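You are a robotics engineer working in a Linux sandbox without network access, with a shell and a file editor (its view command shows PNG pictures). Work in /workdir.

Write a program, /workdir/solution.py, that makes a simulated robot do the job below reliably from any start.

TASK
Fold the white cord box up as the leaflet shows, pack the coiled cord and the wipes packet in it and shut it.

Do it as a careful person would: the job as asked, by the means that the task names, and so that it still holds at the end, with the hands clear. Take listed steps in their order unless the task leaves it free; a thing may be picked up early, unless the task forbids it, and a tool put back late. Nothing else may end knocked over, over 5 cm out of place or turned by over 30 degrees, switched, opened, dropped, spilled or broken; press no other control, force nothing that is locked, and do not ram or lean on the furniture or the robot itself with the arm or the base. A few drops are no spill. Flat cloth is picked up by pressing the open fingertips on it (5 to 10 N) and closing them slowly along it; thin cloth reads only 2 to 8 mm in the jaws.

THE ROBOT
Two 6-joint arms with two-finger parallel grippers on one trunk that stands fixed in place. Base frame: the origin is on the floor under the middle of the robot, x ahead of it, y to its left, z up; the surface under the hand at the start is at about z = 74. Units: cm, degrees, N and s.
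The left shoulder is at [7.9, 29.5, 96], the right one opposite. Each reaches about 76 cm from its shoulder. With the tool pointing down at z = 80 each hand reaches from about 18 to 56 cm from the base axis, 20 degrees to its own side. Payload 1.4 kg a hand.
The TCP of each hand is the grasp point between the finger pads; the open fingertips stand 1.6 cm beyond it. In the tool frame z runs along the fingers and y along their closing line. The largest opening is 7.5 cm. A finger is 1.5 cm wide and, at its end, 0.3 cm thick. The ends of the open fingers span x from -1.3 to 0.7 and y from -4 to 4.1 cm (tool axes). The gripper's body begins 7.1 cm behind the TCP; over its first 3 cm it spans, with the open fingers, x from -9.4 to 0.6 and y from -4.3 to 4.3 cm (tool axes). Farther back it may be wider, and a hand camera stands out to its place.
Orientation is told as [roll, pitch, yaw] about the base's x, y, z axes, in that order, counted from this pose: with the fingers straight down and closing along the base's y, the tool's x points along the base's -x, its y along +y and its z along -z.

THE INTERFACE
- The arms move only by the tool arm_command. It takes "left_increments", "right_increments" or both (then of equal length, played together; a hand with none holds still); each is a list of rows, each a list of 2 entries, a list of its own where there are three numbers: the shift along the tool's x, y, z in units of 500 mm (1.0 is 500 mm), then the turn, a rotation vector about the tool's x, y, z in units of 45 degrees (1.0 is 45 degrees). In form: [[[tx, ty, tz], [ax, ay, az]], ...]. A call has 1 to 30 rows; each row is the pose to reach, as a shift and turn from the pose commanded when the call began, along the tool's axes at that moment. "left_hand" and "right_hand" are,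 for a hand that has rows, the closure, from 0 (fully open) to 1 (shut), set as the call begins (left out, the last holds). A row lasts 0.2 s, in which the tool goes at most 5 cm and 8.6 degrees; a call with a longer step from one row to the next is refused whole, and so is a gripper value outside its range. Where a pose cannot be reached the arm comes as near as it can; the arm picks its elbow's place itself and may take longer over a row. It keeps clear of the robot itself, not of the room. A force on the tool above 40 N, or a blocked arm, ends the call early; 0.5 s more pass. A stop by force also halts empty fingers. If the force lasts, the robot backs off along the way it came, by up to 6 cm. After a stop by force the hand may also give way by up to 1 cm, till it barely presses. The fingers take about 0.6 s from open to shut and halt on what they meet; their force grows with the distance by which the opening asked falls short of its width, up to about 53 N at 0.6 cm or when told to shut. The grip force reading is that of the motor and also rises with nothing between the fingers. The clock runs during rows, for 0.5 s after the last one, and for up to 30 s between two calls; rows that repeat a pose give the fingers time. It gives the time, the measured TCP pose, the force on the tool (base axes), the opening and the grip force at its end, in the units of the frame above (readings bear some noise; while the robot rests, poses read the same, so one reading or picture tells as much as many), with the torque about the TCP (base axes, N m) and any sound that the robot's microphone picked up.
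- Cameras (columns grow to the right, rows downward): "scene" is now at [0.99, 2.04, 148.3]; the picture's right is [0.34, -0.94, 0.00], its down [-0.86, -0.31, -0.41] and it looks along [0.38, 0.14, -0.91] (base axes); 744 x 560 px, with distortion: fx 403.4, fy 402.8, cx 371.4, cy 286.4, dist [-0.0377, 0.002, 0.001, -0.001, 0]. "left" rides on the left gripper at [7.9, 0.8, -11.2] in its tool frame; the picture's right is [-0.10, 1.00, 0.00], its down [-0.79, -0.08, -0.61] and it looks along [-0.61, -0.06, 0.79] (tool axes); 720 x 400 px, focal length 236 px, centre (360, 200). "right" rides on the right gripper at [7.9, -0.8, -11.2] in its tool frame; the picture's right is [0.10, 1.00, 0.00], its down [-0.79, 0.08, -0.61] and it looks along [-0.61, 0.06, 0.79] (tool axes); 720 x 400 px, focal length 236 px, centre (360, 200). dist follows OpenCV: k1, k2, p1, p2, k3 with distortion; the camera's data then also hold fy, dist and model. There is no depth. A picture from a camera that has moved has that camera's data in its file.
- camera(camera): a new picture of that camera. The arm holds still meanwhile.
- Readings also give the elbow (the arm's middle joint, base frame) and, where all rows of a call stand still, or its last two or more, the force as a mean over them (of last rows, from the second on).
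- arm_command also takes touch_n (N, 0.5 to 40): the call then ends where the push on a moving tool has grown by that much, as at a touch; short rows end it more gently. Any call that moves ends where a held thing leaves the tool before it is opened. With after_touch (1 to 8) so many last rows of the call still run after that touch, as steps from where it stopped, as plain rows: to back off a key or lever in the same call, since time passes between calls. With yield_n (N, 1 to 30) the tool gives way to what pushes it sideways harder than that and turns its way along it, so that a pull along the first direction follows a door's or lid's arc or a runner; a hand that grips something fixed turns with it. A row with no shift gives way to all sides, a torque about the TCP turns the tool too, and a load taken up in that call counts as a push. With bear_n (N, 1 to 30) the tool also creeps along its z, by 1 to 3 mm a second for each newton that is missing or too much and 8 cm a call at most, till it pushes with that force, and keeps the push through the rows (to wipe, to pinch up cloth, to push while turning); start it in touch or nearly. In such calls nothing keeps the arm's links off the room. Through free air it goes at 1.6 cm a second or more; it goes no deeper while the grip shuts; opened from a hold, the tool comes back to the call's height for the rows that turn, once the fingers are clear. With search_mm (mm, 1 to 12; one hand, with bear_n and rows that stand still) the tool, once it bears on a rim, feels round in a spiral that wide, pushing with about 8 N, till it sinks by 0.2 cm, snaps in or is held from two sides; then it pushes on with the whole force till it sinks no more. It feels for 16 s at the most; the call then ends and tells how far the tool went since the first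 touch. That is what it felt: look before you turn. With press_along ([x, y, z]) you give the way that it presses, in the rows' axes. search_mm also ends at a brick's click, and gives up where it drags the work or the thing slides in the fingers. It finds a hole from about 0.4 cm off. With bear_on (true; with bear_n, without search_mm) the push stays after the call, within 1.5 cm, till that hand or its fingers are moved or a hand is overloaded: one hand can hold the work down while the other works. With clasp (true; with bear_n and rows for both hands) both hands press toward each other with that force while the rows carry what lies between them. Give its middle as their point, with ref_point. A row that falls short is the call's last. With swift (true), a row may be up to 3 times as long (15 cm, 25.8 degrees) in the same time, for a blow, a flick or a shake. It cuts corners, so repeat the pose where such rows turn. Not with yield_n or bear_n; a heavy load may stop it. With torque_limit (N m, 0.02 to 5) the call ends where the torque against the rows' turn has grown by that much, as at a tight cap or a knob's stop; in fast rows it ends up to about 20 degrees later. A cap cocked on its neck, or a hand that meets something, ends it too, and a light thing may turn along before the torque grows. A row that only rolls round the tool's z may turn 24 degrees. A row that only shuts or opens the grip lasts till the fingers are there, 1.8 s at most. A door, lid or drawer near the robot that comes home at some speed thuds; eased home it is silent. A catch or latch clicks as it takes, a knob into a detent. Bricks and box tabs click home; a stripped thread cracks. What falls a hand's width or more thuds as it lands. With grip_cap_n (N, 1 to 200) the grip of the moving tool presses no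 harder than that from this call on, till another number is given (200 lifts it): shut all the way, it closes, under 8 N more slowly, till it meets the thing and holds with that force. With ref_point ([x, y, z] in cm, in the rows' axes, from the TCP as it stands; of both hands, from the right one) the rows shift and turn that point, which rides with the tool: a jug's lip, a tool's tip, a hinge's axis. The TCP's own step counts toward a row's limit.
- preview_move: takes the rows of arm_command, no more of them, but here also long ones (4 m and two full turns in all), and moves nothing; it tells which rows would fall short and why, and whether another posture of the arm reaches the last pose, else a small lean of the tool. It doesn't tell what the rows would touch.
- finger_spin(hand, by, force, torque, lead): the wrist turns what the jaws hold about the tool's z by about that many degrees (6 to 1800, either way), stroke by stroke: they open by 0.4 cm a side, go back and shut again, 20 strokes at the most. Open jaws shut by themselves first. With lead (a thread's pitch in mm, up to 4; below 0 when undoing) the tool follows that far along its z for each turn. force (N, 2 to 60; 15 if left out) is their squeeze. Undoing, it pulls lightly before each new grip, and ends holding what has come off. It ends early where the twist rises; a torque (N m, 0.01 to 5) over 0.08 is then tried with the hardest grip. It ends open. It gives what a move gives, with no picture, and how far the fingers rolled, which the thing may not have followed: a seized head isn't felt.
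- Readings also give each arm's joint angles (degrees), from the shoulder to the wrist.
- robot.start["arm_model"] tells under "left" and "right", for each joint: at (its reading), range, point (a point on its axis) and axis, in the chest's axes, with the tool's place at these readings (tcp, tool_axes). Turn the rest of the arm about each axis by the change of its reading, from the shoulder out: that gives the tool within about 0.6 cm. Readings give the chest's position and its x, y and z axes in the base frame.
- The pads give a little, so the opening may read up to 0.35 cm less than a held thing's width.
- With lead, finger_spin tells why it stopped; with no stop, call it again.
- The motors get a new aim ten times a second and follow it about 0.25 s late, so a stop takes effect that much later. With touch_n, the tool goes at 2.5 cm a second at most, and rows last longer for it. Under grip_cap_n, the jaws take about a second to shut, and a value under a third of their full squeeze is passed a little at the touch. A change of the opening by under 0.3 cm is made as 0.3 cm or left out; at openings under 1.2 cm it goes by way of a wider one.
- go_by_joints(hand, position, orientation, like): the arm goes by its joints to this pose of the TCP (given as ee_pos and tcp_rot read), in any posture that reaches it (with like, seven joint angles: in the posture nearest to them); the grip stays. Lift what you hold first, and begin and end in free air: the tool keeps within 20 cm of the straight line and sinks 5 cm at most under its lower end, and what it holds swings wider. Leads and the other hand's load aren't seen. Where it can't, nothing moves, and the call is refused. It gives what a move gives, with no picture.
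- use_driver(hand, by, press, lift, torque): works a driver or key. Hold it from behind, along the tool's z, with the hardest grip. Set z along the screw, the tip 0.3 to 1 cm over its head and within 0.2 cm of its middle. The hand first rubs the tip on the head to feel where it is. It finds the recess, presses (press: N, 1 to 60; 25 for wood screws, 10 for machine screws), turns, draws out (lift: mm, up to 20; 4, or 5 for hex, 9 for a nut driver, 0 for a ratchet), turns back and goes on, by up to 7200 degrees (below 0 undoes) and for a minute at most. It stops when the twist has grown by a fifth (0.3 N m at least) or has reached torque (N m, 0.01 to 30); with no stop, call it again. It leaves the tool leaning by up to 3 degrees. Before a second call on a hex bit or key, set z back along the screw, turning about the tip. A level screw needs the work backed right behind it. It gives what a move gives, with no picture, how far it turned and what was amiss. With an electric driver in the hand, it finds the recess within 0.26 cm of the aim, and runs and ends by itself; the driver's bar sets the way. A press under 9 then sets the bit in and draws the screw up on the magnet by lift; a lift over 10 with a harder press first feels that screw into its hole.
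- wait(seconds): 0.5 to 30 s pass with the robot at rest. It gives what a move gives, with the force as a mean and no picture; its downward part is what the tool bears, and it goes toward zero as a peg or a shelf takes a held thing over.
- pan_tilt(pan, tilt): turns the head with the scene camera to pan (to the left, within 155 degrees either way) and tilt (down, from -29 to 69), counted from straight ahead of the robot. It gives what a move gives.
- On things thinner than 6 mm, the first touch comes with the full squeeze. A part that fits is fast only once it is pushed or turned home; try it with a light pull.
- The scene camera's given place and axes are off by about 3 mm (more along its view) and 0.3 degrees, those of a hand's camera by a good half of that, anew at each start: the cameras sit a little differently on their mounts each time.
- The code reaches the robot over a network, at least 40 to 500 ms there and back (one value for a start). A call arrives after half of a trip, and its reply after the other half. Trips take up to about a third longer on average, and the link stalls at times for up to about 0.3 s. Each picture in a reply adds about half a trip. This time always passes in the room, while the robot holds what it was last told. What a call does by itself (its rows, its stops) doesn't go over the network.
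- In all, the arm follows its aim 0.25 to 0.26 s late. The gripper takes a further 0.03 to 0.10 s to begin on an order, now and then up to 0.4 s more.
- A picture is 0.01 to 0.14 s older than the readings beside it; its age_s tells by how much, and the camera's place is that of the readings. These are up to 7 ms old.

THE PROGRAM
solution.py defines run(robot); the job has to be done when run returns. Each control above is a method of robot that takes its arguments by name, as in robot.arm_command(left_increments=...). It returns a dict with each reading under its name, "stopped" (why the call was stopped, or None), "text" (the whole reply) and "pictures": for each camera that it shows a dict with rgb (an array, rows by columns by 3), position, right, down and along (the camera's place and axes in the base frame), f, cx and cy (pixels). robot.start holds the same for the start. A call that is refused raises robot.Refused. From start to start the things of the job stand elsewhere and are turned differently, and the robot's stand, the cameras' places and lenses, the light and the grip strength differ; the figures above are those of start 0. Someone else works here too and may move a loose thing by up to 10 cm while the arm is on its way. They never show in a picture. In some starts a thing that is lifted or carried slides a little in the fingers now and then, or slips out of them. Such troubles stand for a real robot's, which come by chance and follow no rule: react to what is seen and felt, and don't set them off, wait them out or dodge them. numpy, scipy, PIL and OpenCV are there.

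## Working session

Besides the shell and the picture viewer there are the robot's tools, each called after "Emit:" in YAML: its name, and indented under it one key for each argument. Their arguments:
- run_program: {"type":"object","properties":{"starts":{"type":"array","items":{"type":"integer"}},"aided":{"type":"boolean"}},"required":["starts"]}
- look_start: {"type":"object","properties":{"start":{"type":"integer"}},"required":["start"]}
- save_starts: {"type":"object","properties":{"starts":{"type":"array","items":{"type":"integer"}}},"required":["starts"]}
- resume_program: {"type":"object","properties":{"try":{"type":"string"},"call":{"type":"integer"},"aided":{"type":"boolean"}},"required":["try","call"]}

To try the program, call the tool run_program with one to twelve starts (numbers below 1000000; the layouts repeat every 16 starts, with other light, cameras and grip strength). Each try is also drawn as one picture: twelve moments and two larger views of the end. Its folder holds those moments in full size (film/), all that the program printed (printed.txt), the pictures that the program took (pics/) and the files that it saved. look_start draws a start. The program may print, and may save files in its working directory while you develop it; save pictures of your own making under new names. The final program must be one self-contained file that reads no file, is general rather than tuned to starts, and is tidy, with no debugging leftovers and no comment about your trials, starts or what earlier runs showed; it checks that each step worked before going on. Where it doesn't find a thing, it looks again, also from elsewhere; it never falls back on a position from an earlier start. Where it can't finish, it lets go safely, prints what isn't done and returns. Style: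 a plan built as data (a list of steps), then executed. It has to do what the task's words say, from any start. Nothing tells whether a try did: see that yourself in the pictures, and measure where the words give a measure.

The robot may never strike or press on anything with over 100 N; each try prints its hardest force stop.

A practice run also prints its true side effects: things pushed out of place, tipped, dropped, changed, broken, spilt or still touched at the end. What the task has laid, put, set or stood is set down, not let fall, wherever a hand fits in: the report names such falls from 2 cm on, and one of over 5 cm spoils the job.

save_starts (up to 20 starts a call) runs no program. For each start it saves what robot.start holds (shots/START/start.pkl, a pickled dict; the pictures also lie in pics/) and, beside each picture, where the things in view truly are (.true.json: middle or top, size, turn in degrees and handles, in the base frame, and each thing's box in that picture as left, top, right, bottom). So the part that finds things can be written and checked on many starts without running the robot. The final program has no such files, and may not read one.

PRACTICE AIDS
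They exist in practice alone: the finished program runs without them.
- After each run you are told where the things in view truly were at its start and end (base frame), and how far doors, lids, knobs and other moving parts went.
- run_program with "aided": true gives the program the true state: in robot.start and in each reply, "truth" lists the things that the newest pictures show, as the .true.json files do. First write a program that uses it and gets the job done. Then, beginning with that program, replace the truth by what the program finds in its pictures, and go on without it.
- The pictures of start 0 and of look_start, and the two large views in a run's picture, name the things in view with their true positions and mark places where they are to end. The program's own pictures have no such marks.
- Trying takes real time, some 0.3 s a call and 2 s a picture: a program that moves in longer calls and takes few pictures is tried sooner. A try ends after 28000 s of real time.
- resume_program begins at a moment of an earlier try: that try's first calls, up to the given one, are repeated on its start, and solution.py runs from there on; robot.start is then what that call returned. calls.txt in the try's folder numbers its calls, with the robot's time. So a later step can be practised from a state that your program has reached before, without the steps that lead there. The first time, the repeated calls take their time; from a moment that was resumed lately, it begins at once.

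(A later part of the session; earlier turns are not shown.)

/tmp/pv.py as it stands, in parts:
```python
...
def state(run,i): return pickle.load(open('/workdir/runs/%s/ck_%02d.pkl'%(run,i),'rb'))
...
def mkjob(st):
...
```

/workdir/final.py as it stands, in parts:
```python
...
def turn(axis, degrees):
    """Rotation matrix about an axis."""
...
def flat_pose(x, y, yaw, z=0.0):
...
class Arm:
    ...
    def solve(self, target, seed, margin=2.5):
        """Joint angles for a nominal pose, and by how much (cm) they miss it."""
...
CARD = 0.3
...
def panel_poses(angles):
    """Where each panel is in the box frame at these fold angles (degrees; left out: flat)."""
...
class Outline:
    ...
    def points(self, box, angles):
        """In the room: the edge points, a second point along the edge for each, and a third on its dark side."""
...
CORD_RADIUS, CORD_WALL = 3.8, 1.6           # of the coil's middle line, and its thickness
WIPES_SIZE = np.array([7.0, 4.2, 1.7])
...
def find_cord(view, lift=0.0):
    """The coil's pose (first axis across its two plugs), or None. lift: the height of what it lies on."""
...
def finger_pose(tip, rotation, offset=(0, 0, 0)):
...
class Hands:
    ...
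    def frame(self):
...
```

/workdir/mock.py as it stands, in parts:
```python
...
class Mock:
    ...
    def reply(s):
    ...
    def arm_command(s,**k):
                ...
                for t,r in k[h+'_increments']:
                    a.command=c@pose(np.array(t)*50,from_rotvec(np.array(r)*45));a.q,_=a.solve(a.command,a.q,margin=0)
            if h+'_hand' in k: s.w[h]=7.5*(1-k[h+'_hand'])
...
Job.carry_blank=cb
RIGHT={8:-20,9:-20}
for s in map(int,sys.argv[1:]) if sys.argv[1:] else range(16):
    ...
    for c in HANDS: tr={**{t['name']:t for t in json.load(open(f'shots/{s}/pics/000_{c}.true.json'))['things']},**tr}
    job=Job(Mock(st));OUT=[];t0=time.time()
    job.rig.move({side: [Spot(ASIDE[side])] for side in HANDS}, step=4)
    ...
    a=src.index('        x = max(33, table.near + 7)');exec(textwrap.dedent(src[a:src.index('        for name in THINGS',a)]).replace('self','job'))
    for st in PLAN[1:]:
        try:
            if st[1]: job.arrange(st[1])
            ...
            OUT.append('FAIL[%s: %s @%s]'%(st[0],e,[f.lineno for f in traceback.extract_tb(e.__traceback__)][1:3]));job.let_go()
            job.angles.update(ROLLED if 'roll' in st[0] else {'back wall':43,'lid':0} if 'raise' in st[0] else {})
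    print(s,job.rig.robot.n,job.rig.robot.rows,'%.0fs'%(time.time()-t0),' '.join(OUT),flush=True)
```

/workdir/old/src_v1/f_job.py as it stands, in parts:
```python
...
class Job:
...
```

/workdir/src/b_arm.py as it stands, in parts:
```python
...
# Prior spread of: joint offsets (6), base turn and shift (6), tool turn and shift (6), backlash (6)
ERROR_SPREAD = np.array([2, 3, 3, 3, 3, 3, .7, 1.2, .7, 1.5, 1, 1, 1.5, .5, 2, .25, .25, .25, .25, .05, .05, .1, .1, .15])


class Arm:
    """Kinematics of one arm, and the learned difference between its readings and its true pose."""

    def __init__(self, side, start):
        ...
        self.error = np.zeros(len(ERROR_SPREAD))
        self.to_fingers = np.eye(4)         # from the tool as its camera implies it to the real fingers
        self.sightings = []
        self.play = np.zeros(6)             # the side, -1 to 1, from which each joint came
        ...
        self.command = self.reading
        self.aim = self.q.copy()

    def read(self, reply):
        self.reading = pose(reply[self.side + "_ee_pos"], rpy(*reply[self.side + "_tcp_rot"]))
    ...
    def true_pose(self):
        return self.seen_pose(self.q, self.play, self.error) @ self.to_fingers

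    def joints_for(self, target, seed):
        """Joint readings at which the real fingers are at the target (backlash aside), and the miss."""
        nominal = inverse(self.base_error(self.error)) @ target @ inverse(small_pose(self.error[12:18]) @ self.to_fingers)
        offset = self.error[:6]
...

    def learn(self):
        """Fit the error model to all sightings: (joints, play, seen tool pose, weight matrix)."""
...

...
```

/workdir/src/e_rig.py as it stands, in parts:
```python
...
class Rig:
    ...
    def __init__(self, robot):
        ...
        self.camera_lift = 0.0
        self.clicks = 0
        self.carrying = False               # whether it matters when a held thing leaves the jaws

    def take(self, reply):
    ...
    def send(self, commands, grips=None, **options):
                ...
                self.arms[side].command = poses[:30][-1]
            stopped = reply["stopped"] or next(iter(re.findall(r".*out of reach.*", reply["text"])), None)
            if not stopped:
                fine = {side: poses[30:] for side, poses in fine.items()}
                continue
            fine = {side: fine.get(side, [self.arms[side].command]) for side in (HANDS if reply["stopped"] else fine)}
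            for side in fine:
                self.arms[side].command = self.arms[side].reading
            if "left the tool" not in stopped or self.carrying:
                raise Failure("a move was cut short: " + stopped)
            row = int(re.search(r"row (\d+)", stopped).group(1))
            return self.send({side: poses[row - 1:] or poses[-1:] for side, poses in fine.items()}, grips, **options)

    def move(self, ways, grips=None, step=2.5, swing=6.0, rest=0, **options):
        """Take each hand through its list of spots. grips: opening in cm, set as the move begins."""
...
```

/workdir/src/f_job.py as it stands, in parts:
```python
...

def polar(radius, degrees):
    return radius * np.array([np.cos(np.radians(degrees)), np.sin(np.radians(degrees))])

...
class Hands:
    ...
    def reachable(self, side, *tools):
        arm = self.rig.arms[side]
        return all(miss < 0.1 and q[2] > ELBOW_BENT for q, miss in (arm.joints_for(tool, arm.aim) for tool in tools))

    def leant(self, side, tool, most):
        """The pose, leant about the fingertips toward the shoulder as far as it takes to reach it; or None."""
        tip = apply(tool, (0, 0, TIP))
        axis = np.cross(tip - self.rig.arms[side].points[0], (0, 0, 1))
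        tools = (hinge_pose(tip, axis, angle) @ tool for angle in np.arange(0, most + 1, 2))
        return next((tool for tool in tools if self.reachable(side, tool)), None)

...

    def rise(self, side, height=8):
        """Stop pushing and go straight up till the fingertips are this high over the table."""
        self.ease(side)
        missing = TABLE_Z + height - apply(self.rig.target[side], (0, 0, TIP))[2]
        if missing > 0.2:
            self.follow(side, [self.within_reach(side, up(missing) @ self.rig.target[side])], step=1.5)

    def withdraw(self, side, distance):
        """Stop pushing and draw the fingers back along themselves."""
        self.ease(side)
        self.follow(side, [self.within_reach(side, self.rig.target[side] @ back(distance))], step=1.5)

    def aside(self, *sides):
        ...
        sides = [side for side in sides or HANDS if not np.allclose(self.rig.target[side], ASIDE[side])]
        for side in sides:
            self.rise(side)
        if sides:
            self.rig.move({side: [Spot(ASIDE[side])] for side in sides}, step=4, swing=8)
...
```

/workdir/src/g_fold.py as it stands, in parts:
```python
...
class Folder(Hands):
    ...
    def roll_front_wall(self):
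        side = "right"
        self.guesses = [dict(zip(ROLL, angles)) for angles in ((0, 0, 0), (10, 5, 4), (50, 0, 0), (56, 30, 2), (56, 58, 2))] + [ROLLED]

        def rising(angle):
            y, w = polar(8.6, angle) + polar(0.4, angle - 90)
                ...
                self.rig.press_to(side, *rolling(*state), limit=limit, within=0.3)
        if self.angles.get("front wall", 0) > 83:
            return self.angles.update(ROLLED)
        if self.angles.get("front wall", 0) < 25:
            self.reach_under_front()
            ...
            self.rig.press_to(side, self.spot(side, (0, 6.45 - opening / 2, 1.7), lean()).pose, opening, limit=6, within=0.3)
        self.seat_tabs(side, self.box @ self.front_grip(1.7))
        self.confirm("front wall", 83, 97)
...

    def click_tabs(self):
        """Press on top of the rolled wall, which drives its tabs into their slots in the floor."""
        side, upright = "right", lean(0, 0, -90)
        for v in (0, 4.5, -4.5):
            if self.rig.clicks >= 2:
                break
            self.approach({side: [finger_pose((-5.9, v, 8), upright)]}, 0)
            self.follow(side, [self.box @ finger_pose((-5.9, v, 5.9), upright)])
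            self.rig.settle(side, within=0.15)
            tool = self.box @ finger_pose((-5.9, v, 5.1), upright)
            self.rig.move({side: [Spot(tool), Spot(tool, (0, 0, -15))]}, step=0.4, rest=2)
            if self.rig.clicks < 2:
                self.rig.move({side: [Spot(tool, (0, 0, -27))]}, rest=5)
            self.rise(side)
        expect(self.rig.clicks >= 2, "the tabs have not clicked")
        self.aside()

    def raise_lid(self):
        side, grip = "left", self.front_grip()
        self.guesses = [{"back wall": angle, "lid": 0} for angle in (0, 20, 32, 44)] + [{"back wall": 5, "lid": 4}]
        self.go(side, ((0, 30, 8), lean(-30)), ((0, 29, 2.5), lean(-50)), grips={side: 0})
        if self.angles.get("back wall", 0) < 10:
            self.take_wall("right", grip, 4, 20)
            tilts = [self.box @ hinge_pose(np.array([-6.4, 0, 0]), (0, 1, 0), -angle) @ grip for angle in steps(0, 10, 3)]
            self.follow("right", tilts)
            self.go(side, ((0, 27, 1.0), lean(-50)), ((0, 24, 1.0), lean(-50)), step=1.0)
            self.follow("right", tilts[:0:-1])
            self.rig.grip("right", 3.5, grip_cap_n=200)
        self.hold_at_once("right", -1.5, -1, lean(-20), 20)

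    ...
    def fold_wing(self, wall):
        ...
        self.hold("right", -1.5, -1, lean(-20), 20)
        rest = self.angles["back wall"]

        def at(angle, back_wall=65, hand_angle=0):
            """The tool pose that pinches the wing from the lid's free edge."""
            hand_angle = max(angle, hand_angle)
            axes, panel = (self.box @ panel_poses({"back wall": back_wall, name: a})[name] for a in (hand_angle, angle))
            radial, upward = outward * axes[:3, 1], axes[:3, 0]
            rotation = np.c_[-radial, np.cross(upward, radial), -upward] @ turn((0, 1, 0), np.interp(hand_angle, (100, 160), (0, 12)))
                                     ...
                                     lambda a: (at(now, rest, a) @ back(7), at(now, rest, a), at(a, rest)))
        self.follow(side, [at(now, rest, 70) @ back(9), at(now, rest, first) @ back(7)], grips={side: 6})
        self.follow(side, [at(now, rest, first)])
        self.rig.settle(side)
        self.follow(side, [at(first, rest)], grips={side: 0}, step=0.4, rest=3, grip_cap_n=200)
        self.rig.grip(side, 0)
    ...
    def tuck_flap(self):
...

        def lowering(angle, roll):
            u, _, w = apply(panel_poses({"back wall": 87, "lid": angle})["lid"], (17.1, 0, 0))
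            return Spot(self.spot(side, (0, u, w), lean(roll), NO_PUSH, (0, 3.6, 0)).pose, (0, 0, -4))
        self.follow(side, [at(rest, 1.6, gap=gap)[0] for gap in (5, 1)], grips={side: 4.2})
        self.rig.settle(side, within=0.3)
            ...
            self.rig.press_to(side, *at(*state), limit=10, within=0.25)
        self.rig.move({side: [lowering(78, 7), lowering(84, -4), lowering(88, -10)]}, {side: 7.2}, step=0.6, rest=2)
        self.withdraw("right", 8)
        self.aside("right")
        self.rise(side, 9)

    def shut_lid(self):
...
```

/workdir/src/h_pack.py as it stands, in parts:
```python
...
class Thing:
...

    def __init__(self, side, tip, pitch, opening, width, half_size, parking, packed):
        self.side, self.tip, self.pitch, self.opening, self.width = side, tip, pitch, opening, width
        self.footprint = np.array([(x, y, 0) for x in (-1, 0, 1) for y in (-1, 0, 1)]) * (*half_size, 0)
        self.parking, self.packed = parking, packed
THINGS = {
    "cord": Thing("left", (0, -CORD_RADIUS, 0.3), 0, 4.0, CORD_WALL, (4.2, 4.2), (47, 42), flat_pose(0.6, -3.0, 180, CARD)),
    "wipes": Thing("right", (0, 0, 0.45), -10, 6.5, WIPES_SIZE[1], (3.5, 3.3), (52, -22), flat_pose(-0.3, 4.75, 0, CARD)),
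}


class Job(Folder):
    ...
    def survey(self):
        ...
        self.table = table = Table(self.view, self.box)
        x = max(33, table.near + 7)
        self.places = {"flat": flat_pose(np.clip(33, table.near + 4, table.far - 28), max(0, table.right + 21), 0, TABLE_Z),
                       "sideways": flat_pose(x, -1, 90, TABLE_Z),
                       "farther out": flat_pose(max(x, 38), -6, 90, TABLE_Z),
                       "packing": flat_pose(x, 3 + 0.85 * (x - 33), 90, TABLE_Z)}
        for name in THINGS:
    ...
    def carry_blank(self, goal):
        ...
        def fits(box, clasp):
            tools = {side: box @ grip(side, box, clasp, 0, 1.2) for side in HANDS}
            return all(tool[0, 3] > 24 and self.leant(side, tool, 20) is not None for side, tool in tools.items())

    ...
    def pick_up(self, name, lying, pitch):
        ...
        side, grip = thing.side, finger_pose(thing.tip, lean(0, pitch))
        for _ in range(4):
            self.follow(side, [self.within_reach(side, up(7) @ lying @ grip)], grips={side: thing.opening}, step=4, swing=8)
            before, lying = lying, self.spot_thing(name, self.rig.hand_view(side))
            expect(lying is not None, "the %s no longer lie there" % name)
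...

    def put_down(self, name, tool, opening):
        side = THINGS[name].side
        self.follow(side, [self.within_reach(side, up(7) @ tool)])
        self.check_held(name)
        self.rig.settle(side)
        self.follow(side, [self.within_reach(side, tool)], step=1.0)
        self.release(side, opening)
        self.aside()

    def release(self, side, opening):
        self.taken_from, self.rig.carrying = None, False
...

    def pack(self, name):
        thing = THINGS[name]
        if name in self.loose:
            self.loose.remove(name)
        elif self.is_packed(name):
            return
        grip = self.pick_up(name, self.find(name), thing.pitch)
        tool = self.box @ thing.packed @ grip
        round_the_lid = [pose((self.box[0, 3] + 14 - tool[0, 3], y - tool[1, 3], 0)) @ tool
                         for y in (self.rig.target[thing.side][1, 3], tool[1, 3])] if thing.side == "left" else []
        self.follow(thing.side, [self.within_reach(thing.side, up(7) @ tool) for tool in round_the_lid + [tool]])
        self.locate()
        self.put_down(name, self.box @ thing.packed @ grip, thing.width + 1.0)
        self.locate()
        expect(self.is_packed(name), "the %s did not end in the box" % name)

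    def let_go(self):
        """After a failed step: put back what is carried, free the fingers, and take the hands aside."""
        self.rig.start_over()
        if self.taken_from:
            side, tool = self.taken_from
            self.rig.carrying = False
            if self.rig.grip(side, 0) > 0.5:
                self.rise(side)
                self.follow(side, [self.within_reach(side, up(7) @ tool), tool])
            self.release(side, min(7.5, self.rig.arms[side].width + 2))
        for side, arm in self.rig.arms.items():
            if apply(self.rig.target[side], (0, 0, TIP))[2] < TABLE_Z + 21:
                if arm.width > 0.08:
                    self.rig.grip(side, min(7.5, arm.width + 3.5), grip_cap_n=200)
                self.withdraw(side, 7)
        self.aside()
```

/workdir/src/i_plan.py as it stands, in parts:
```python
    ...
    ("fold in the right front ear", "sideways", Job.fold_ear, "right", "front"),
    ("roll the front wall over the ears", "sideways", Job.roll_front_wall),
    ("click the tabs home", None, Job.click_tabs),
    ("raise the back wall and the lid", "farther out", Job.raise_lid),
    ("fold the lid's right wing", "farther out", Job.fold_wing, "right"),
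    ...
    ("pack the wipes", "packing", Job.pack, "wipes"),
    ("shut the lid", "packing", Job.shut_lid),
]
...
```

```bash
cd /workdir && cat sub.py && python3 - <<'E'
from sub import sub
# ---- arm: stand model, tidy
sub('b_arm.py','''ERROR_SPREAD = np.array(''','''ERROR_SPREAD = np.array(''')
sub('b_arm.py','''.05, .05, .1, .1, .15])

''','''.05, .05, .1, .1, .15])
STAND = (14.4, 85.0)                        # x of the front and z of the top of the robot's own stand
HAND_BALLS = np.array([(8.3, 0, -12.7, 3.2), (-2, 2.2, -4.4, 5.4), (-2, -2.2, -4.4, 5.4), (-8.2, 0, -9.5, 5.5)])    # x, y, z, radius

''')
sub('b_arm.py','''        self.to_fingers = np.eye(4)         # from the tool as its camera implies it to the real fingers
''','')
sub('b_arm.py','''        self.aim = self.q.copy()

''','''        self.aim = self.sent = self.q.copy()

''')
sub('b_arm.py','self.error) @ self.to_fingers','self.error)')
sub('b_arm.py','inverse(small_pose(self.error[12:18]) @ self.to_fingers)','inverse(small_pose(self.error[12:18]))')
sub('b_arm.py','''    def learn(self):''','''    def clearance(self, q):
        """How far the hand stays from the robot's stand."""
        centres = apply(self.chain(q)[0], HAND_BALLS[:, :3])[:, ::2]
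        return (np.linalg.norm(np.maximum(centres - STAND, 0), axis=1) - HAND_BALLS[:, 3]).min()

    def learn(self):''')
# ---- rig: shortfall
sub('e_rig.py','''        self.clicks = 0
''','''        self.clicks = 0
        self.berth = 1.0                    # how far the hands are to stay from the robot's stand
''')
sub('e_rig.py','''            stopped = reply["stopped"] or next(iter(re.findall(r".*out of reach.*", reply["text"])), None)
            if not stopped:
                fine = {side: poses[30:] for side, poses in fine.items()}
                continue
            fine = {side: fine.get(side, [self.arms[side].command]) for side in (HANDS if reply["stopped"] else fine)}
            for side in fine:
                self.arms[side].command = self.arms[side].reading
            if "left the tool" not in stopped or self.carrying:
''','''            stopped = reply["stopped"] or next(iter(re.findall(r".*out of reach.*", reply["text"])), None)
            if not stopped:
                fine = {side: poses[30:] for side, poses in fine.items()}
                continue
            fine = {side: fine.get(side, [self.arms[side].command]) for side in (HANDS if reply["stopped"] else fine)}
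            self.berth += 0.7 * ("robot's body" in stopped)
            for side in fine:
                self.arms[side].command = self.arms[side].reading
                if not reply["stopped"]:    # where a row fell short, the commanded pose is unknown till it is set anew
                    self.take(self.robot.go_by_joints(
                        hand=side, position=reply[side + "_ee_pos"], orientation=reply[side + "_tcp_rot"], like=reply[side + "_joint angles"]))
            if "left the tool" not in stopped or self.carrying:
''')
# ---- hands
sub('f_job.py','''        return all(miss < 0.1 and q[2] > ELBOW_BENT for q, miss in (arm.joints_for(tool, arm.aim) for tool in tools))
''','''        return all(miss < 0.1 and q[2] > ELBOW_BENT and arm.clearance(q) > self.rig.berth
                   for q, miss in (arm.joints_for(tool, arm.aim) for tool in tools))
''')
sub('f_job.py','''        """The pose, leant about the fingertips toward the shoulder as far as it takes to reach it; or None."""
        tip = apply(tool, (0, 0, TIP))
        axis = np.cross(tip - self.rig.arms[side].points[0], (0, 0, 1))
        tools = (hinge_pose(tip, axis, angle) @ tool for angle in np.arange(0, most + 1, 2))
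''','''        """The pose, leant about the fingertips toward the shoulder or away from the stand till it is in reach; or None."""
        tip = apply(tool, (0, 0, TIP))
        axes = np.cross(tip - self.rig.arms[side].points[0], (0, 0, 1)), (0, 1, 0)
        tools = (hinge_pose(tip, axis, angle) @ tool for angle in np.arange(0, most + 1, 2) for axis in axes)
''')
sub('f_job.py','''    def rise(self, side, height=8):
        """Stop pushing and go straight up till the fingertips are this high over the table."""
        self.ease(side)
        missing = TABLE_Z + height - apply(self.rig.target[side], (0, 0, TIP))[2]
        if missing > 0.2:
            self.follow(side, [self.within_reach(side, up(missing) @ self.rig.target[side])], step=1.5)

    def withdraw(self, side, distance):
        """Stop pushing and draw the fingers back along themselves."""
        self.ease(side)
        self.follow(side, [self.within_reach(side, self.rig.target[side] @ back(distance))], step=1.5)
''','''    def retreat(self, side, tools):
        """Stop pushing, and go by these poses as far as the arm reaches."""
        self.ease(side)
        tools = list(takewhile(lambda tool: tool is not None, (self.leant(side, tool, 40) for tool in tools)))
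        if tools:
            self.follow(side, tools, step=2)

    def rise(self, side, height=8):
        """Go straight up till the fingertips are this high over the table."""
        tool = self.rig.target[side]
        self.retreat(side, [up(lift) @ tool for lift in steps(0, max(0, height - tip_height(tool)), 2)[1:]])

    def withdraw(self, side, distance):
        """Draw the fingers back along themselves."""
        self.retreat(side, [self.rig.target[side] @ back(length) for length in steps(0, distance, 2)[1:]])

    def free_height(self, side):
        """At which the fingertips pass over all that lies between the box and the hand's place aside."""
        return 19 if side == "left" and self.angles.get("back wall", 0) > 15 else 8

    def come_over(self, side, tool, **options):
        """Come from aside till the hand is some way above this pose."""
        heights = max(self.free_height(side), tip_height(tool) + 7), tip_height(tool) + 7
        tools = [self.within_reach(side, up(height - tip_height(tool)) @ tool) for height in heights]
        self.follow(side, tools, step=3, swing=8, **options)
''')
sub('f_job.py','''        for side in sides:
            self.rise(side)
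''','''        for side in sides:
            self.rise(side, self.free_height(side))
''')
sub('f_job.py','''def polar(''','''def tip_height(tool):
    return apply(tool, (0, 0, TIP))[2] - TABLE_Z


def polar(''')
# ---- roll
s=open('src/g_fold.py').read()
a=s.index('        self.seat_tabs(side, self.box @ self.front_grip(1.7))');b=s.index('    def raise_lid')
s=s[:a]+'''
    def click_tabs(self):
        """Stroke down the rolled wall in a light pinch, which draws its tabs over their slots and into them."""
        side, high, low = "right", self.box @ self.front_grip(2.0), self.box @ self.front_grip(1.1)
        for _ in range(8):
            self.follow(side, [high])
            if self.rig.grip(side, 0, grip_cap_n=10) > 1:
                self.rig.grip(side, 0, grip_cap_n=200)
            self.rig.move({side: [Spot(high, (0, 0, -8)), Spot(low, (0, 0, -18))]}, {side: 0}, step=0.3, rest=2, grip_cap_n=10)
            self.ease(side)
            self.rig.grip(side, 2, grip_cap_n=200)
            if self.rig.clicks >= 2:
                break
        self.rig.grip(side, 4)
        expect(self.rig.clicks >= 2, "the tabs have not clicked")

    def close_front(self):
        self.guesses = [dict(zip(ROLL, angles)) for angles in ((0, 0, 0), (10, 5, 4), (50, 0, 0), (56, 30, 2), (56, 58, 2))] + [ROLLED]
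        if self.rig.clicks < 2:
            if self.angles.get("front wall", 0) < 83:
                self.roll_front_wall()
            else:
                self.take_wall("right", self.front_grip(), 4, 10)
            self.click_tabs()
        self.angles.update(ROLLED)
        self.confirm("front wall", 83, 97)
        self.angles.update(ROLLED)

'''+s[b:]
open('src/g_fold.py','w').write(s)
sub('g_fold.py','''        side = "right"
        self.guesses = [dict(zip(ROLL, angles)) for angles in ((0, 0, 0), (10, 5, 4), (50, 0, 0), (56, 30, 2), (56, 58, 2))] + [ROLLED]

        def rising''','''        """Ends with the right hand's fingers astride the rolled wall."""
        side = "right"

        def rising''')
sub('g_fold.py','''        if self.angles.get("front wall", 0) > 83:
            return self.angles.update(ROLLED)
''','')
sub('i_plan.py','''    ("roll the front wall over the ears", "sideways", Job.roll_front_wall),
    ("click the tabs home", None, Job.click_tabs),
''','''    ("roll the front wall over the ears till its tabs click", "sideways", Job.close_front),
''')
# ---- wing
sub('g_fold.py','''        rest = self.angles["back wall"]

        def at(angle, back_wall=65, hand_angle=0):
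            """The tool pose that pinches the wing from the lid's free edge."""
            hand_angle = max(angle, hand_angle)
            axes, panel = (self.box @ panel_poses({"back wall": back_wall, name: a})[name] for a in (hand_angle, angle))
''','''        rest, lid = self.angles["back wall"], self.angles.get("lid", 0)

        def at(angle, back_wall=65, hand_angle=0):
            """The tool pose that pinches the wing from the lid's free edge."""
            hand_angle = max(angle, hand_angle)
            axes, panel = (self.box @ panel_poses({"back wall": back_wall, "lid": lid, name: a})[name] for a in (hand_angle, angle))
''')
sub('g_fold.py','''at(now, rest, first) @ back(7)], grips={side: 6})
        self.follow(side, [at(now, rest, first)])
        self.rig.settle(side)
''','''at(now, rest, first) @ back(7)], grips={side: 6.5})
        for distance in (4, 2, 0):
            self.follow(side, [at(now, rest, first) @ back(distance)], step=1)
            self.rig.settle(side, within=0.3)
''')
# ---- tuck
sub('g_fold.py','''        def lowering(angle, roll):
            u, _, w = apply(panel_poses({"back wall": 87, "lid": angle})["lid"], (17.1, 0, 0))
            return Spot(self.spot(side, (0, u, w), lean(roll), NO_PUSH, (0, 3.6, 0)).pose, (0, 0, -4))
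''','''        def lowering(angle, roll, opening):
            """The trailing fingertip on the lid, and the leading one over the front wall."""
            u, _, w = apply(panel_poses({"back wall": 87, "lid": angle})["lid"], (17.3, 0, 0))
            return self.spot(side, (0, u, w), lean(roll), NO_PUSH, (0, opening / 2, 0)).pose, opening
''')
sub('g_fold.py','''        self.rig.move({side: [lowering(78, 7), lowering(84, -4), lowering(88, -10)]}, {side: 7.2}, step=0.6, rest=2)
        self.withdraw("right", 8)
        self.aside("right")
        self.rise(side, 9)
''','''        for state in ((79, 9, 5.8), (84, 2, 6.2), (89, -5, 6.6)):
            self.rig.press_to(side, *lowering(*state), limit=12, within=0.25)
        self.withdraw("right", 8)
        self.aside("right")
        self.aside()
        self.locate()
        expect(self.angles["back wall"] + self.angles["lid"] > 160, "the flap has not gone in")
''')
E
grep -n "takewhile" src/a_geom.py; sed -n '/def shut_lid/,$p' src/g_fold.py
```

```text
def sub(f,a,b,n=1):
    f='/workdir/src/'+f;s=open(f).read();assert s.count(a)>=1,(f,a);assert n==0 or s.count(a)==n,(f,a,s.count(a));open(f,'w').write(s.replace(a,b))
3:from itertools import chain, product, takewhile
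    def shut_lid(self):
        side = "left"
        self.guesses = [dict(zip(LID, angles)) for angles in ((88, 93, 86), (86, 81, 93), *product((45, 55), (0, 20, 45), (60,)))]
        if self.angles["back wall"] + self.angles.get("lid", 0) < 150:
            self.tuck_flap()
        self.go(side, ((0, -2.5, 9), lean(-10)), grips={side: 0})
        self.rig.settle(side)
        for height in (6.5, 5.6, 4.8):
            self.rig.press_to(side, self.spot(side, (0, -2.8, height), lean(-10)).pose, 0, limit=12, within=0.15)
        self.rig.wait(CREASING)
        self.aside()
        self.rig.wait(3)
        self.locate()
        expect(self.angles["back wall"] + self.angles["lid"] > 174, "the lid stands open")
```

```bash
cd /workdir && python3 - <<'E'
from sub import sub
sub('g_fold.py','''            self.click_tabs()
        self.angles.update(ROLLED)
        self.confirm("front wall", 83, 97)
        self.angles.update(ROLLED)
''','''            self.click_tabs()
        self.angles.update(ROLLED)
        self.aside()
''')
sub('g_fold.py','((88, 93, 86), (86, 81, 93), *product','((88, 93, 86), (87, 87, 90), (86, 81, 93), *product')
sub('h_pack.py','''flat_pose(0.6, -3.0, 180, CARD)),''','''flat_pose(0.6, -2.9, 180, CARD)),''')
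sub('h_pack.py','''(52, -22), flat_pose(-0.3, 4.75, 0, CARD)),
}''','''(52, -22),
                   pose((-0.3, 5.0, 2 * CARD), turn((1, 0, 0), 9))),
}
CORD_LIMIT = -3.25                          # with its middle any nearer to the right side, the cord lies under the lid's wing''')
sub('h_pack.py','x = max(33, table.near + 7)','x = max(34, table.near + 7)')
sub('h_pack.py','''"packing": flat_pose(x, 3 + 0.85 * (x - 33), 90, TABLE_Z)}''','''"packing": flat_pose(x, 3 + 0.85 * (x - 33), 90, TABLE_Z)}''')
sub('h_pack.py','''            return all(tool[0, 3] > 24 and self.leant(side, tool, 20) is not None for side, tool in tools.items())''',
'''            return all(self.leant(side, pose((-nearer, 0, -nearer)) @ tool, 20) is not None for side, tool in tools.items() for nearer in (0, 1.5))''')
s=open('src/h_pack.py').read()
a=s.index('    def put_down(');b=s.index('    def release(')
s=s[:a]+'''    def put_down(self, name, tool, opening):
        side = THINGS[name].side
        self.come_over(side, tool)
        self.check_held(name)
        self.rig.settle(side)
        self.follow(side, [self.within_reach(side, tool)], step=1.0)
        self.release(side, opening)
        self.aside()

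'''+s[b:]
a=s.index('    def pack(');b=s.index('    def let_go(')
s=s[:a]+'''    def pack(self, name):
        thing = THINGS[name]
        if name in self.loose:
            self.loose.remove(name)
        elif self.is_packed(name):
            return
        grip = self.pick_up(name, self.find(name), thing.pitch)
        self.aside()
        self.check_held(name)
        self.locate()
        self.put_down(name, self.box @ thing.packed @ grip, thing.width + thing.leeway)
        self.locate()
        expect(self.is_packed(name), "the %s did not end in the box" % name)

    def cord_in_box(self):
        """Where the coil's middle lies in the box frame."""
        found = find_cord(self.view, CARD)
        expect(found is not None, "the cord cannot be seen")
        return (inverse(self.box) @ found)[:2, 3]

    def tidy_cord(self):
        """Leave room for the lid's wing: push the coil off the side wall with the shut fingers, from within."""
        u, v = self.cord_in_box()
        if v > CORD_LIMIT:
            return
        side, inner = "left", CORD_RADIUS - CORD_WALL / 2 - 0.6
        first, last = (self.box @ finger_pose((u, at, 0.8), lean(0, 0, 180)) for at in (v + 1, THINGS["cord"].packed[1, 3] + inner + 0.3))
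        self.come_over(side, first, grips={side: 0})
        self.rig.settle(side)
        self.follow(side, [self.within_reach(side, tool) for tool in (first, last)], step=0.6)
        self.rig.settle(side)
        self.aside()
        self.locate()
        expect(self.cord_in_box()[1] > CORD_LIMIT, "the cord lies against the side")

'''+s[b:]
a=s.index('        if self.taken_from:\n');b=s.index('        for side, arm in self.rig.arms.items():\n            if apply(')
s=s[:a]+'''        if self.taken_from:
            side, tool = self.taken_from
            self.rig.carrying = False
            if self.rig.grip(side, 0) > 0.5:
                self.aside(side)
                self.come_over(side, tool)
                self.follow(side, [tool], step=1.0)
            self.release(side, min(7.5, self.rig.arms[side].width + 2))
'''+s[b:]
s=s.replace('if apply(self.rig.target[side], (0, 0, TIP))[2] < TABLE_Z + 21:','if tip_height(self.rig.target[side]) < 21:')
s=s.replace('''    def __init__(self, side, tip, pitch, opening, width, half_size, parking, packed):
        self.side, self.tip, self.pitch, self.opening, self.width = side, tip, pitch, opening, width
''','''    def __init__(self, side, tip, pitch, opening, width, leeway, half_size, parking, packed):
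        self.side, self.tip, self.pitch = side, tip, pitch
        self.opening, self.width, self.leeway = opening, width, leeway      # to take it, holding it, and more to leave it
''').replace('4.0, CORD_WALL, (4.2','4.0, CORD_WALL, 1.0, (4.2').replace('6.5, WIPES_SIZE[1], (3.5','6.5, WIPES_SIZE[1], 0.5, (3.5')
open('src/h_pack.py','w').write(s)
sub('h_pack.py','''        for _ in range(4):
            self.follow(side, [self.within_reach(side, up(7) @ lying @ grip)], grips={side: thing.opening}, step=4, swing=8)
''','''        self.come_over(side, lying @ grip, grips={side: thing.opening})
        for _ in range(4):
            self.follow(side, [self.within_reach(side, up(7) @ lying @ grip)], step=3, swing=8)
''')
sub('i_plan.py','''    ("shut the lid",''','''    ("leave room for the lid's wings", "packing", Job.tidy_cord),
    ("shut the lid",''')
E
sed -i 's/x = max(33, table.near + 7)/x = max(34, table.near + 7)/' mock.py && python3 - <<'E'
s=open('/workdir/mock.py').read()
s=s.replace("a.q,_=a.solve(a.command,a.q,margin=0)","a.q,_=a.solve(a.command,a.q,margin=0);c0=a.clearance(a.q);CL[STEP]=min(CL.get(STEP,9),c0)")
s=s.replace("    for st in PLAN[1:]:\n        try:","    CL={}\n    for STEP,st in enumerate(PLAN[1:],1):\n        try:")
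s=s.replace("job=Job(Mock(st));OUT=[]","STEP=0;CL={};job=Job(Mock(st));OUT=[]")
s=s.replace("' '.join(OUT),flush=True)","' '.join(OUT),{k:round(float(v),1) for k,v in CL.items() if v<1},flush=True)")
s=s.replace("RIGHT={8","Job.cord_in_box=lambda s:(0.5,-3.8)\nRIGHT={8")
s=s.replace("ROLLED if 'roll' in st[0]","ROLLED if 'roll the' in st[0]")
open('/workdir/mock.py','w').write(s)
E
bash mk.sh && (python3 mock.py 0 1 2 3 4 5 6 7 > /tmp/m1.txt 2>&1 & python3 mock.py 8 9 10 11 12 13 14 15 > /tmp/m2.txt 2>&1; wait; cat /tmp/m1.txt /tmp/m2.txt | cut -c1-420)
```

```text
0 399 3077 6s c->[37 42] w->[ 53 -18] carry->[33  0] 0 c->[37  4] w->[29  4] {3: 0.6}
1 398 3028 3s c->[47 42] w->[ 53 -27] carry->[33  0] 0 c->[37  4] w->[29  4] {}
2 398 3037 4s c->[47 42] w->[ 53 -18] carry->[33  0] -0 c->[37  4] w->[29  4] {3: 0.9}
3 398 3006 4s c->[47 42] w->[ 53 -20] carry->[33  0] 0 c->[37  4] w->[29  4] {}
4 398 3020 4s c->[47 42] w->[ 53 -20] carry->[33  0] -0 c->[37  4] w->[29  4] {}
5 399 3015 4s c->[47 42] w->[ 53 -19] carry->[33  0] 0 c->[37  4] w->[29  4] {}
6 399 3052 4s c->[47 42] w->[ 54 -22] carry->[34  0] 0 c->[40  7] w->[32  6] {}
7 398 3014 4s c->[47 42] w->[ 53 -20] carry->[33  0] 0 c->[37  4] w->[29  4] {}
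8 398 3034 4s c->[47 42] w->[ 52 -16] carry->[33  1] -0 c->[37  4] w->[29  4] {}
9 398 3044 4s c->[47 42] w->[ 52 -16] carry->[33  1] -0 c->[37  4] w->[29  4] {3: 0.6}
10 398 3023 3s c->[47 42] w->[ 54 -26] carry->[33  0] -0 c->[37  4] w->[29  4] {}
11 398 3014 4s c->[47 42] w->[ 53 -22] carry->[33  0] 0 c->[37  4] w->[29  4] {}
12 398 3009 4s c->[47 42] w->[ 53 -21] carry->[33  0] -0 c->[37  4] w->[29  4] {}
13 390 2906 3s c->[47 42] w->[ 53 -22] c->[37  4] w->[29  4] {}
14 398 3016 4s c->[47 42] w->[ 53 -18] carry->[33  0] -0 c->[37  4] w->[29  4] {}
15 398 3009 4s c->[47 42] w->[ 53 -22] carry->[33  0] -0 c->[37  4] w->[29  4] {}
```

```bash
cd /workdir && python3 - <<'E'
exec(open('/tmp/pv.py').read())
for s in (1,3,8,10,11,12,13,15):
    self=mkjob(state('066_start%d'%s,14));self.rig.berth=1;side,name,outward='left','right lid wing',-1;rest=self.angles['back wall'];now=0
    def at(angle, back_wall=65, hand_angle=0):
        hand_angle = max(angle, hand_angle)
        axes, panel = (self.box @ panel_poses({"back wall": back_wall, name: a})[name] for a in (hand_angle, angle))
        radial, upward = outward * axes[:3, 1], axes[:3, 0]
        rotation = np.c_[-radial, np.cross(upward, radial), -upward] @ turn((0, 1, 0), np.interp(hand_angle, (100, 160), (0, 12)))
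        return finger_pose(apply(panel, (18.6, outward * 10.4, CARD / 2)), rotation)
    a=self.rig.arms[side]
    first = self.first_reachable(side, now + np.arange(0, 60, 3), lambda a: (at(now, rest, a) @ back(7), at(now, rest, a), at(a, rest)))
    a.aim=a.joints_for(at(120),a.joints_for(at(60),a.aim)[0])[0]
    last = self.first_reachable(side, range(156, 120, -3), lambda a: [at(a)])
    q,_=a.joints_for(at(last),a.aim)
    print(s,self.box[:2,3],rest.round(),first,last,q.round())
E
for s in 1 3 8 10 11 12 13 15; do awk '/==== step 14/{p=1} /==== step 15/{p=0} p' runs/066_start$s/log.txt | grep -o "|.*" | sed 's/||/\n/' | grep -o "Rw[0-9]*" | tr '\n' ' '; echo; done
```

```text
1 [37.73 -6.9 ] 46.0 0 156 [  37.   20.  110.   28.   79. -115.]
3 [38.1  -5.83] 46.0 0 156 [  35.   21.  109.   29.   81. -113.]
8 [37.89 -6.57] 46.0 0 153 [  36.   26.  101.   35.   79. -115.]
10 [37.75 -6.79] 45.0 0 150 [  36.   27.  100.   36.   79. -114.]
11 [37.82 -6.72] 46.0 0 153 [  37.   24.  103.   32.   80. -115.]
12 [38.26 -6.57] 47.0 0 153 [  35.   24.  104.   32.   77. -115.]
13 [38.12 -6.6 ] 47.0 0 156 [  38.   22.  107.   28.   82. -116.]
15 [37.9  -6.33] 43.0 0 153 [  34.   23.  104.   34.   77. -114.]
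Rw115 Rw119 Rw148 Rw89 Rw89 Rw89 Rw89 Rw89 Rw89 Rw89 
Rw116 Rw120 Rw148 Rw90 Rw89 Rw89 Rw89 Rw89 Rw89 
Rw115 Rw119 Rw145 Rw90 Rw87 Rw87 Rw87 Rw87 
Rw115 Rw119 Rw144 Rw90 Rw86 Rw86 Rw86 Rw86 Rw86 
Rw115 Rw119 Rw143 Rw89 Rw86 Rw86 Rw86 Rw86 Rw86 
Rw116 Rw120 Rw148 Rw90 Rw89 Rw89 Rw88 Rw88 Rw88 
Rw116 Rw120 Rw147 Rw90 Rw88 Rw88 Rw88 Rw88 Rw88 
Rw115 Rw119 Rw142 Rw89 Rw85 Rw85 Rw85 Rw85 Rw85 
```

```bash
cd /workdir && cat > /tmp/wing.py <<'E'
exec(open('/tmp/pv.py').read())
jobs=[mkjob(state('066_start%d'%s,14)) for s in (1,10,15)]
def ev(self,box,name,outward,rest=43,B=65):
    side='left';self.rig.berth=1;now=0
    def at(angle, back_wall=B, hand_angle=0):
        hand_angle = max(angle, hand_angle)
        axes, panel = (box @ panel_poses({"back wall": back_wall, name: a})[name] for a in (hand_angle, angle))
        radial, upward = outward * axes[:3, 1], axes[:3, 0]
        rotation = np.c_[-radial, np.cross(upward, radial), -upward] @ turn((0, 1, 0), np.interp(hand_angle, (100, 160), (0, 12)))
        return finger_pose(apply(panel, (18.6, outward * 10.4, CARD / 2)), rotation)
    a=self.rig.arms[side];a.aim=a.joints_for(ASIDE['left'],a.q)[0]
    try:
        first = self.first_reachable(side, now + np.arange(0, 70, 3), lambda a: (at(now, rest, a) @ back(7), at(now, rest, a), at(a, rest)))
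        a.aim=a.joints_for(at(120),a.joints_for(at(60),a.aim)[0])[0]
        last = self.first_reachable(side, range(168, 120, -3), lambda a: [at(a)])
    except Failure: return '-'
    return '%d/%d'%(first,last)
for x,y,h in ((38,-6,90),(38,-6,82),(38,-6,98),(38,-6,105),(40,-6,90),(40,-6,98),(38,-9,90),(38,-9,98),(38,-3,90),(38,-3,98),(41,-8,98)):
    box=flat_pose(x,y,h,TABLE_Z)
    print(x,y,h,'right',[ev(j,box,'right lid wing',-1) for j in jobs],'left',[ev(j,box,'left lid wing',1) for j in jobs])
E
python3 /tmp/wing.py
```

```text
38 -6 90 right ['0/153', '0/150', '0/153'] left ['48/168', '48/168', '48/168']
38 -6 82 right ['12/144', '57/141', '42/144'] left ['66/168', '66/168', '66/168']
38 -6 98 right ['0/162', '0/159', '0/162'] left ['24/168', '27/168', '27/168']
38 -6 105 right ['0/168', '0/168', '0/168'] left ['-', '18/168', '-']
40 -6 90 right ['0/150', '0/147', '0/150'] left ['48/168', '51/168', '51/168']
40 -6 98 right ['0/162', '0/159', '0/162'] left ['27/168', '30/168', '30/168']
38 -9 90 right ['0/156', '0/153', '0/156'] left ['36/168', '39/168', '39/168']
38 -9 98 right ['0/165', '0/162', '0/165'] left ['12/168', '18/168', '15/168']
38 -3 90 right ['0/150', '0/144', '0/150'] left ['60/168', '60/168', '60/168']
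38 -3 98 right ['0/159', '0/156', '0/159'] left ['36/168', '39/168', '39/168']
41 -8 98 right ['0/162', '0/159', '0/162'] left ['21/168', '24/168', '24/168']
```

```bash
cd /workdir && python3 - <<'E'
from sub import sub
sub('h_pack.py','flat_pose(max(x, 38), -6, 90, TABLE_Z)','flat_pose(max(x, 38), -7, 98, TABLE_Z)')
E
cat > mockall.sh <<'E'
python3 mock.py 0 1 2 3 4 5 6 7 > /tmp/m1.txt 2>&1 & python3 mock.py 8 9 10 11 12 13 14 15 > /tmp/m2.txt 2>&1; wait; cat /tmp/m1.txt /tmp/m2.txt | cut -c1-${W:-300}
E
bash mk.sh && bash mockall.sh
```

```text
0 399 3085 7s c->[37 42] w->[ 53 -18] carry->[33  0] 0 c->[37  4] w->[29  4] {3: 0.6}
1 398 3036 4s c->[47 42] w->[ 53 -27] carry->[33  0] 0 c->[37  4] w->[29  4] {}
2 398 3045 4s c->[47 42] w->[ 53 -18] carry->[33  0] -0 c->[37  4] w->[29  4] {3: 0.9}
3 398 3014 4s c->[47 42] w->[ 53 -20] carry->[33  0] 0 c->[37  4] w->[29  4] {}
4 398 3031 4s c->[47 42] w->[ 53 -20] carry->[33  0] -0 c->[37  4] w->[29  4] {}
5 399 3023 4s c->[47 42] w->[ 53 -19] carry->[33  0] 0 c->[37  4] w->[29  4] {}
6 399 3063 4s c->[47 42] w->[ 54 -22] carry->[34  0] 0 c->[40  7] w->[32  6] {}
7 398 3022 4s c->[47 42] w->[ 53 -20] carry->[33  0] 0 c->[37  4] w->[29  4] {}
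8 410 3095 4s c->[47 42] w->[ 52 -16] carry->[33  1] -0 w->[ 53 -15] c->[37  4] w->[29  4] {}
9 398 3052 4s c->[47 42] w->[ 52 -16] carry->[33  1] -0 c->[37  4] w->[29  4] {3: 0.6}
10 398 3031 4s c->[47 42] w->[ 54 -26] carry->[33  0] -0 c->[37  4] w->[29  4] {}
11 398 3022 4s c->[47 42] w->[ 53 -22] carry->[33  0] 0 c->[37  4] w->[29  4] {}
12 398 3020 4s c->[47 42] w->[ 53 -21] carry->[33  0] -0 c->[37  4] w->[29  4] {}
13 390 2914 3s c->[47 42] w->[ 53 -22] c->[37  4] w->[29  4] {}
14 398 3024 4s c->[47 42] w->[ 53 -18] carry->[33  0] -0 c->[37  4] w->[29  4] {}
15 398 3020 4s c->[47 42] w->[ 53 -22] carry->[33  0] -0 c->[37  4] w->[29  4] {}
```

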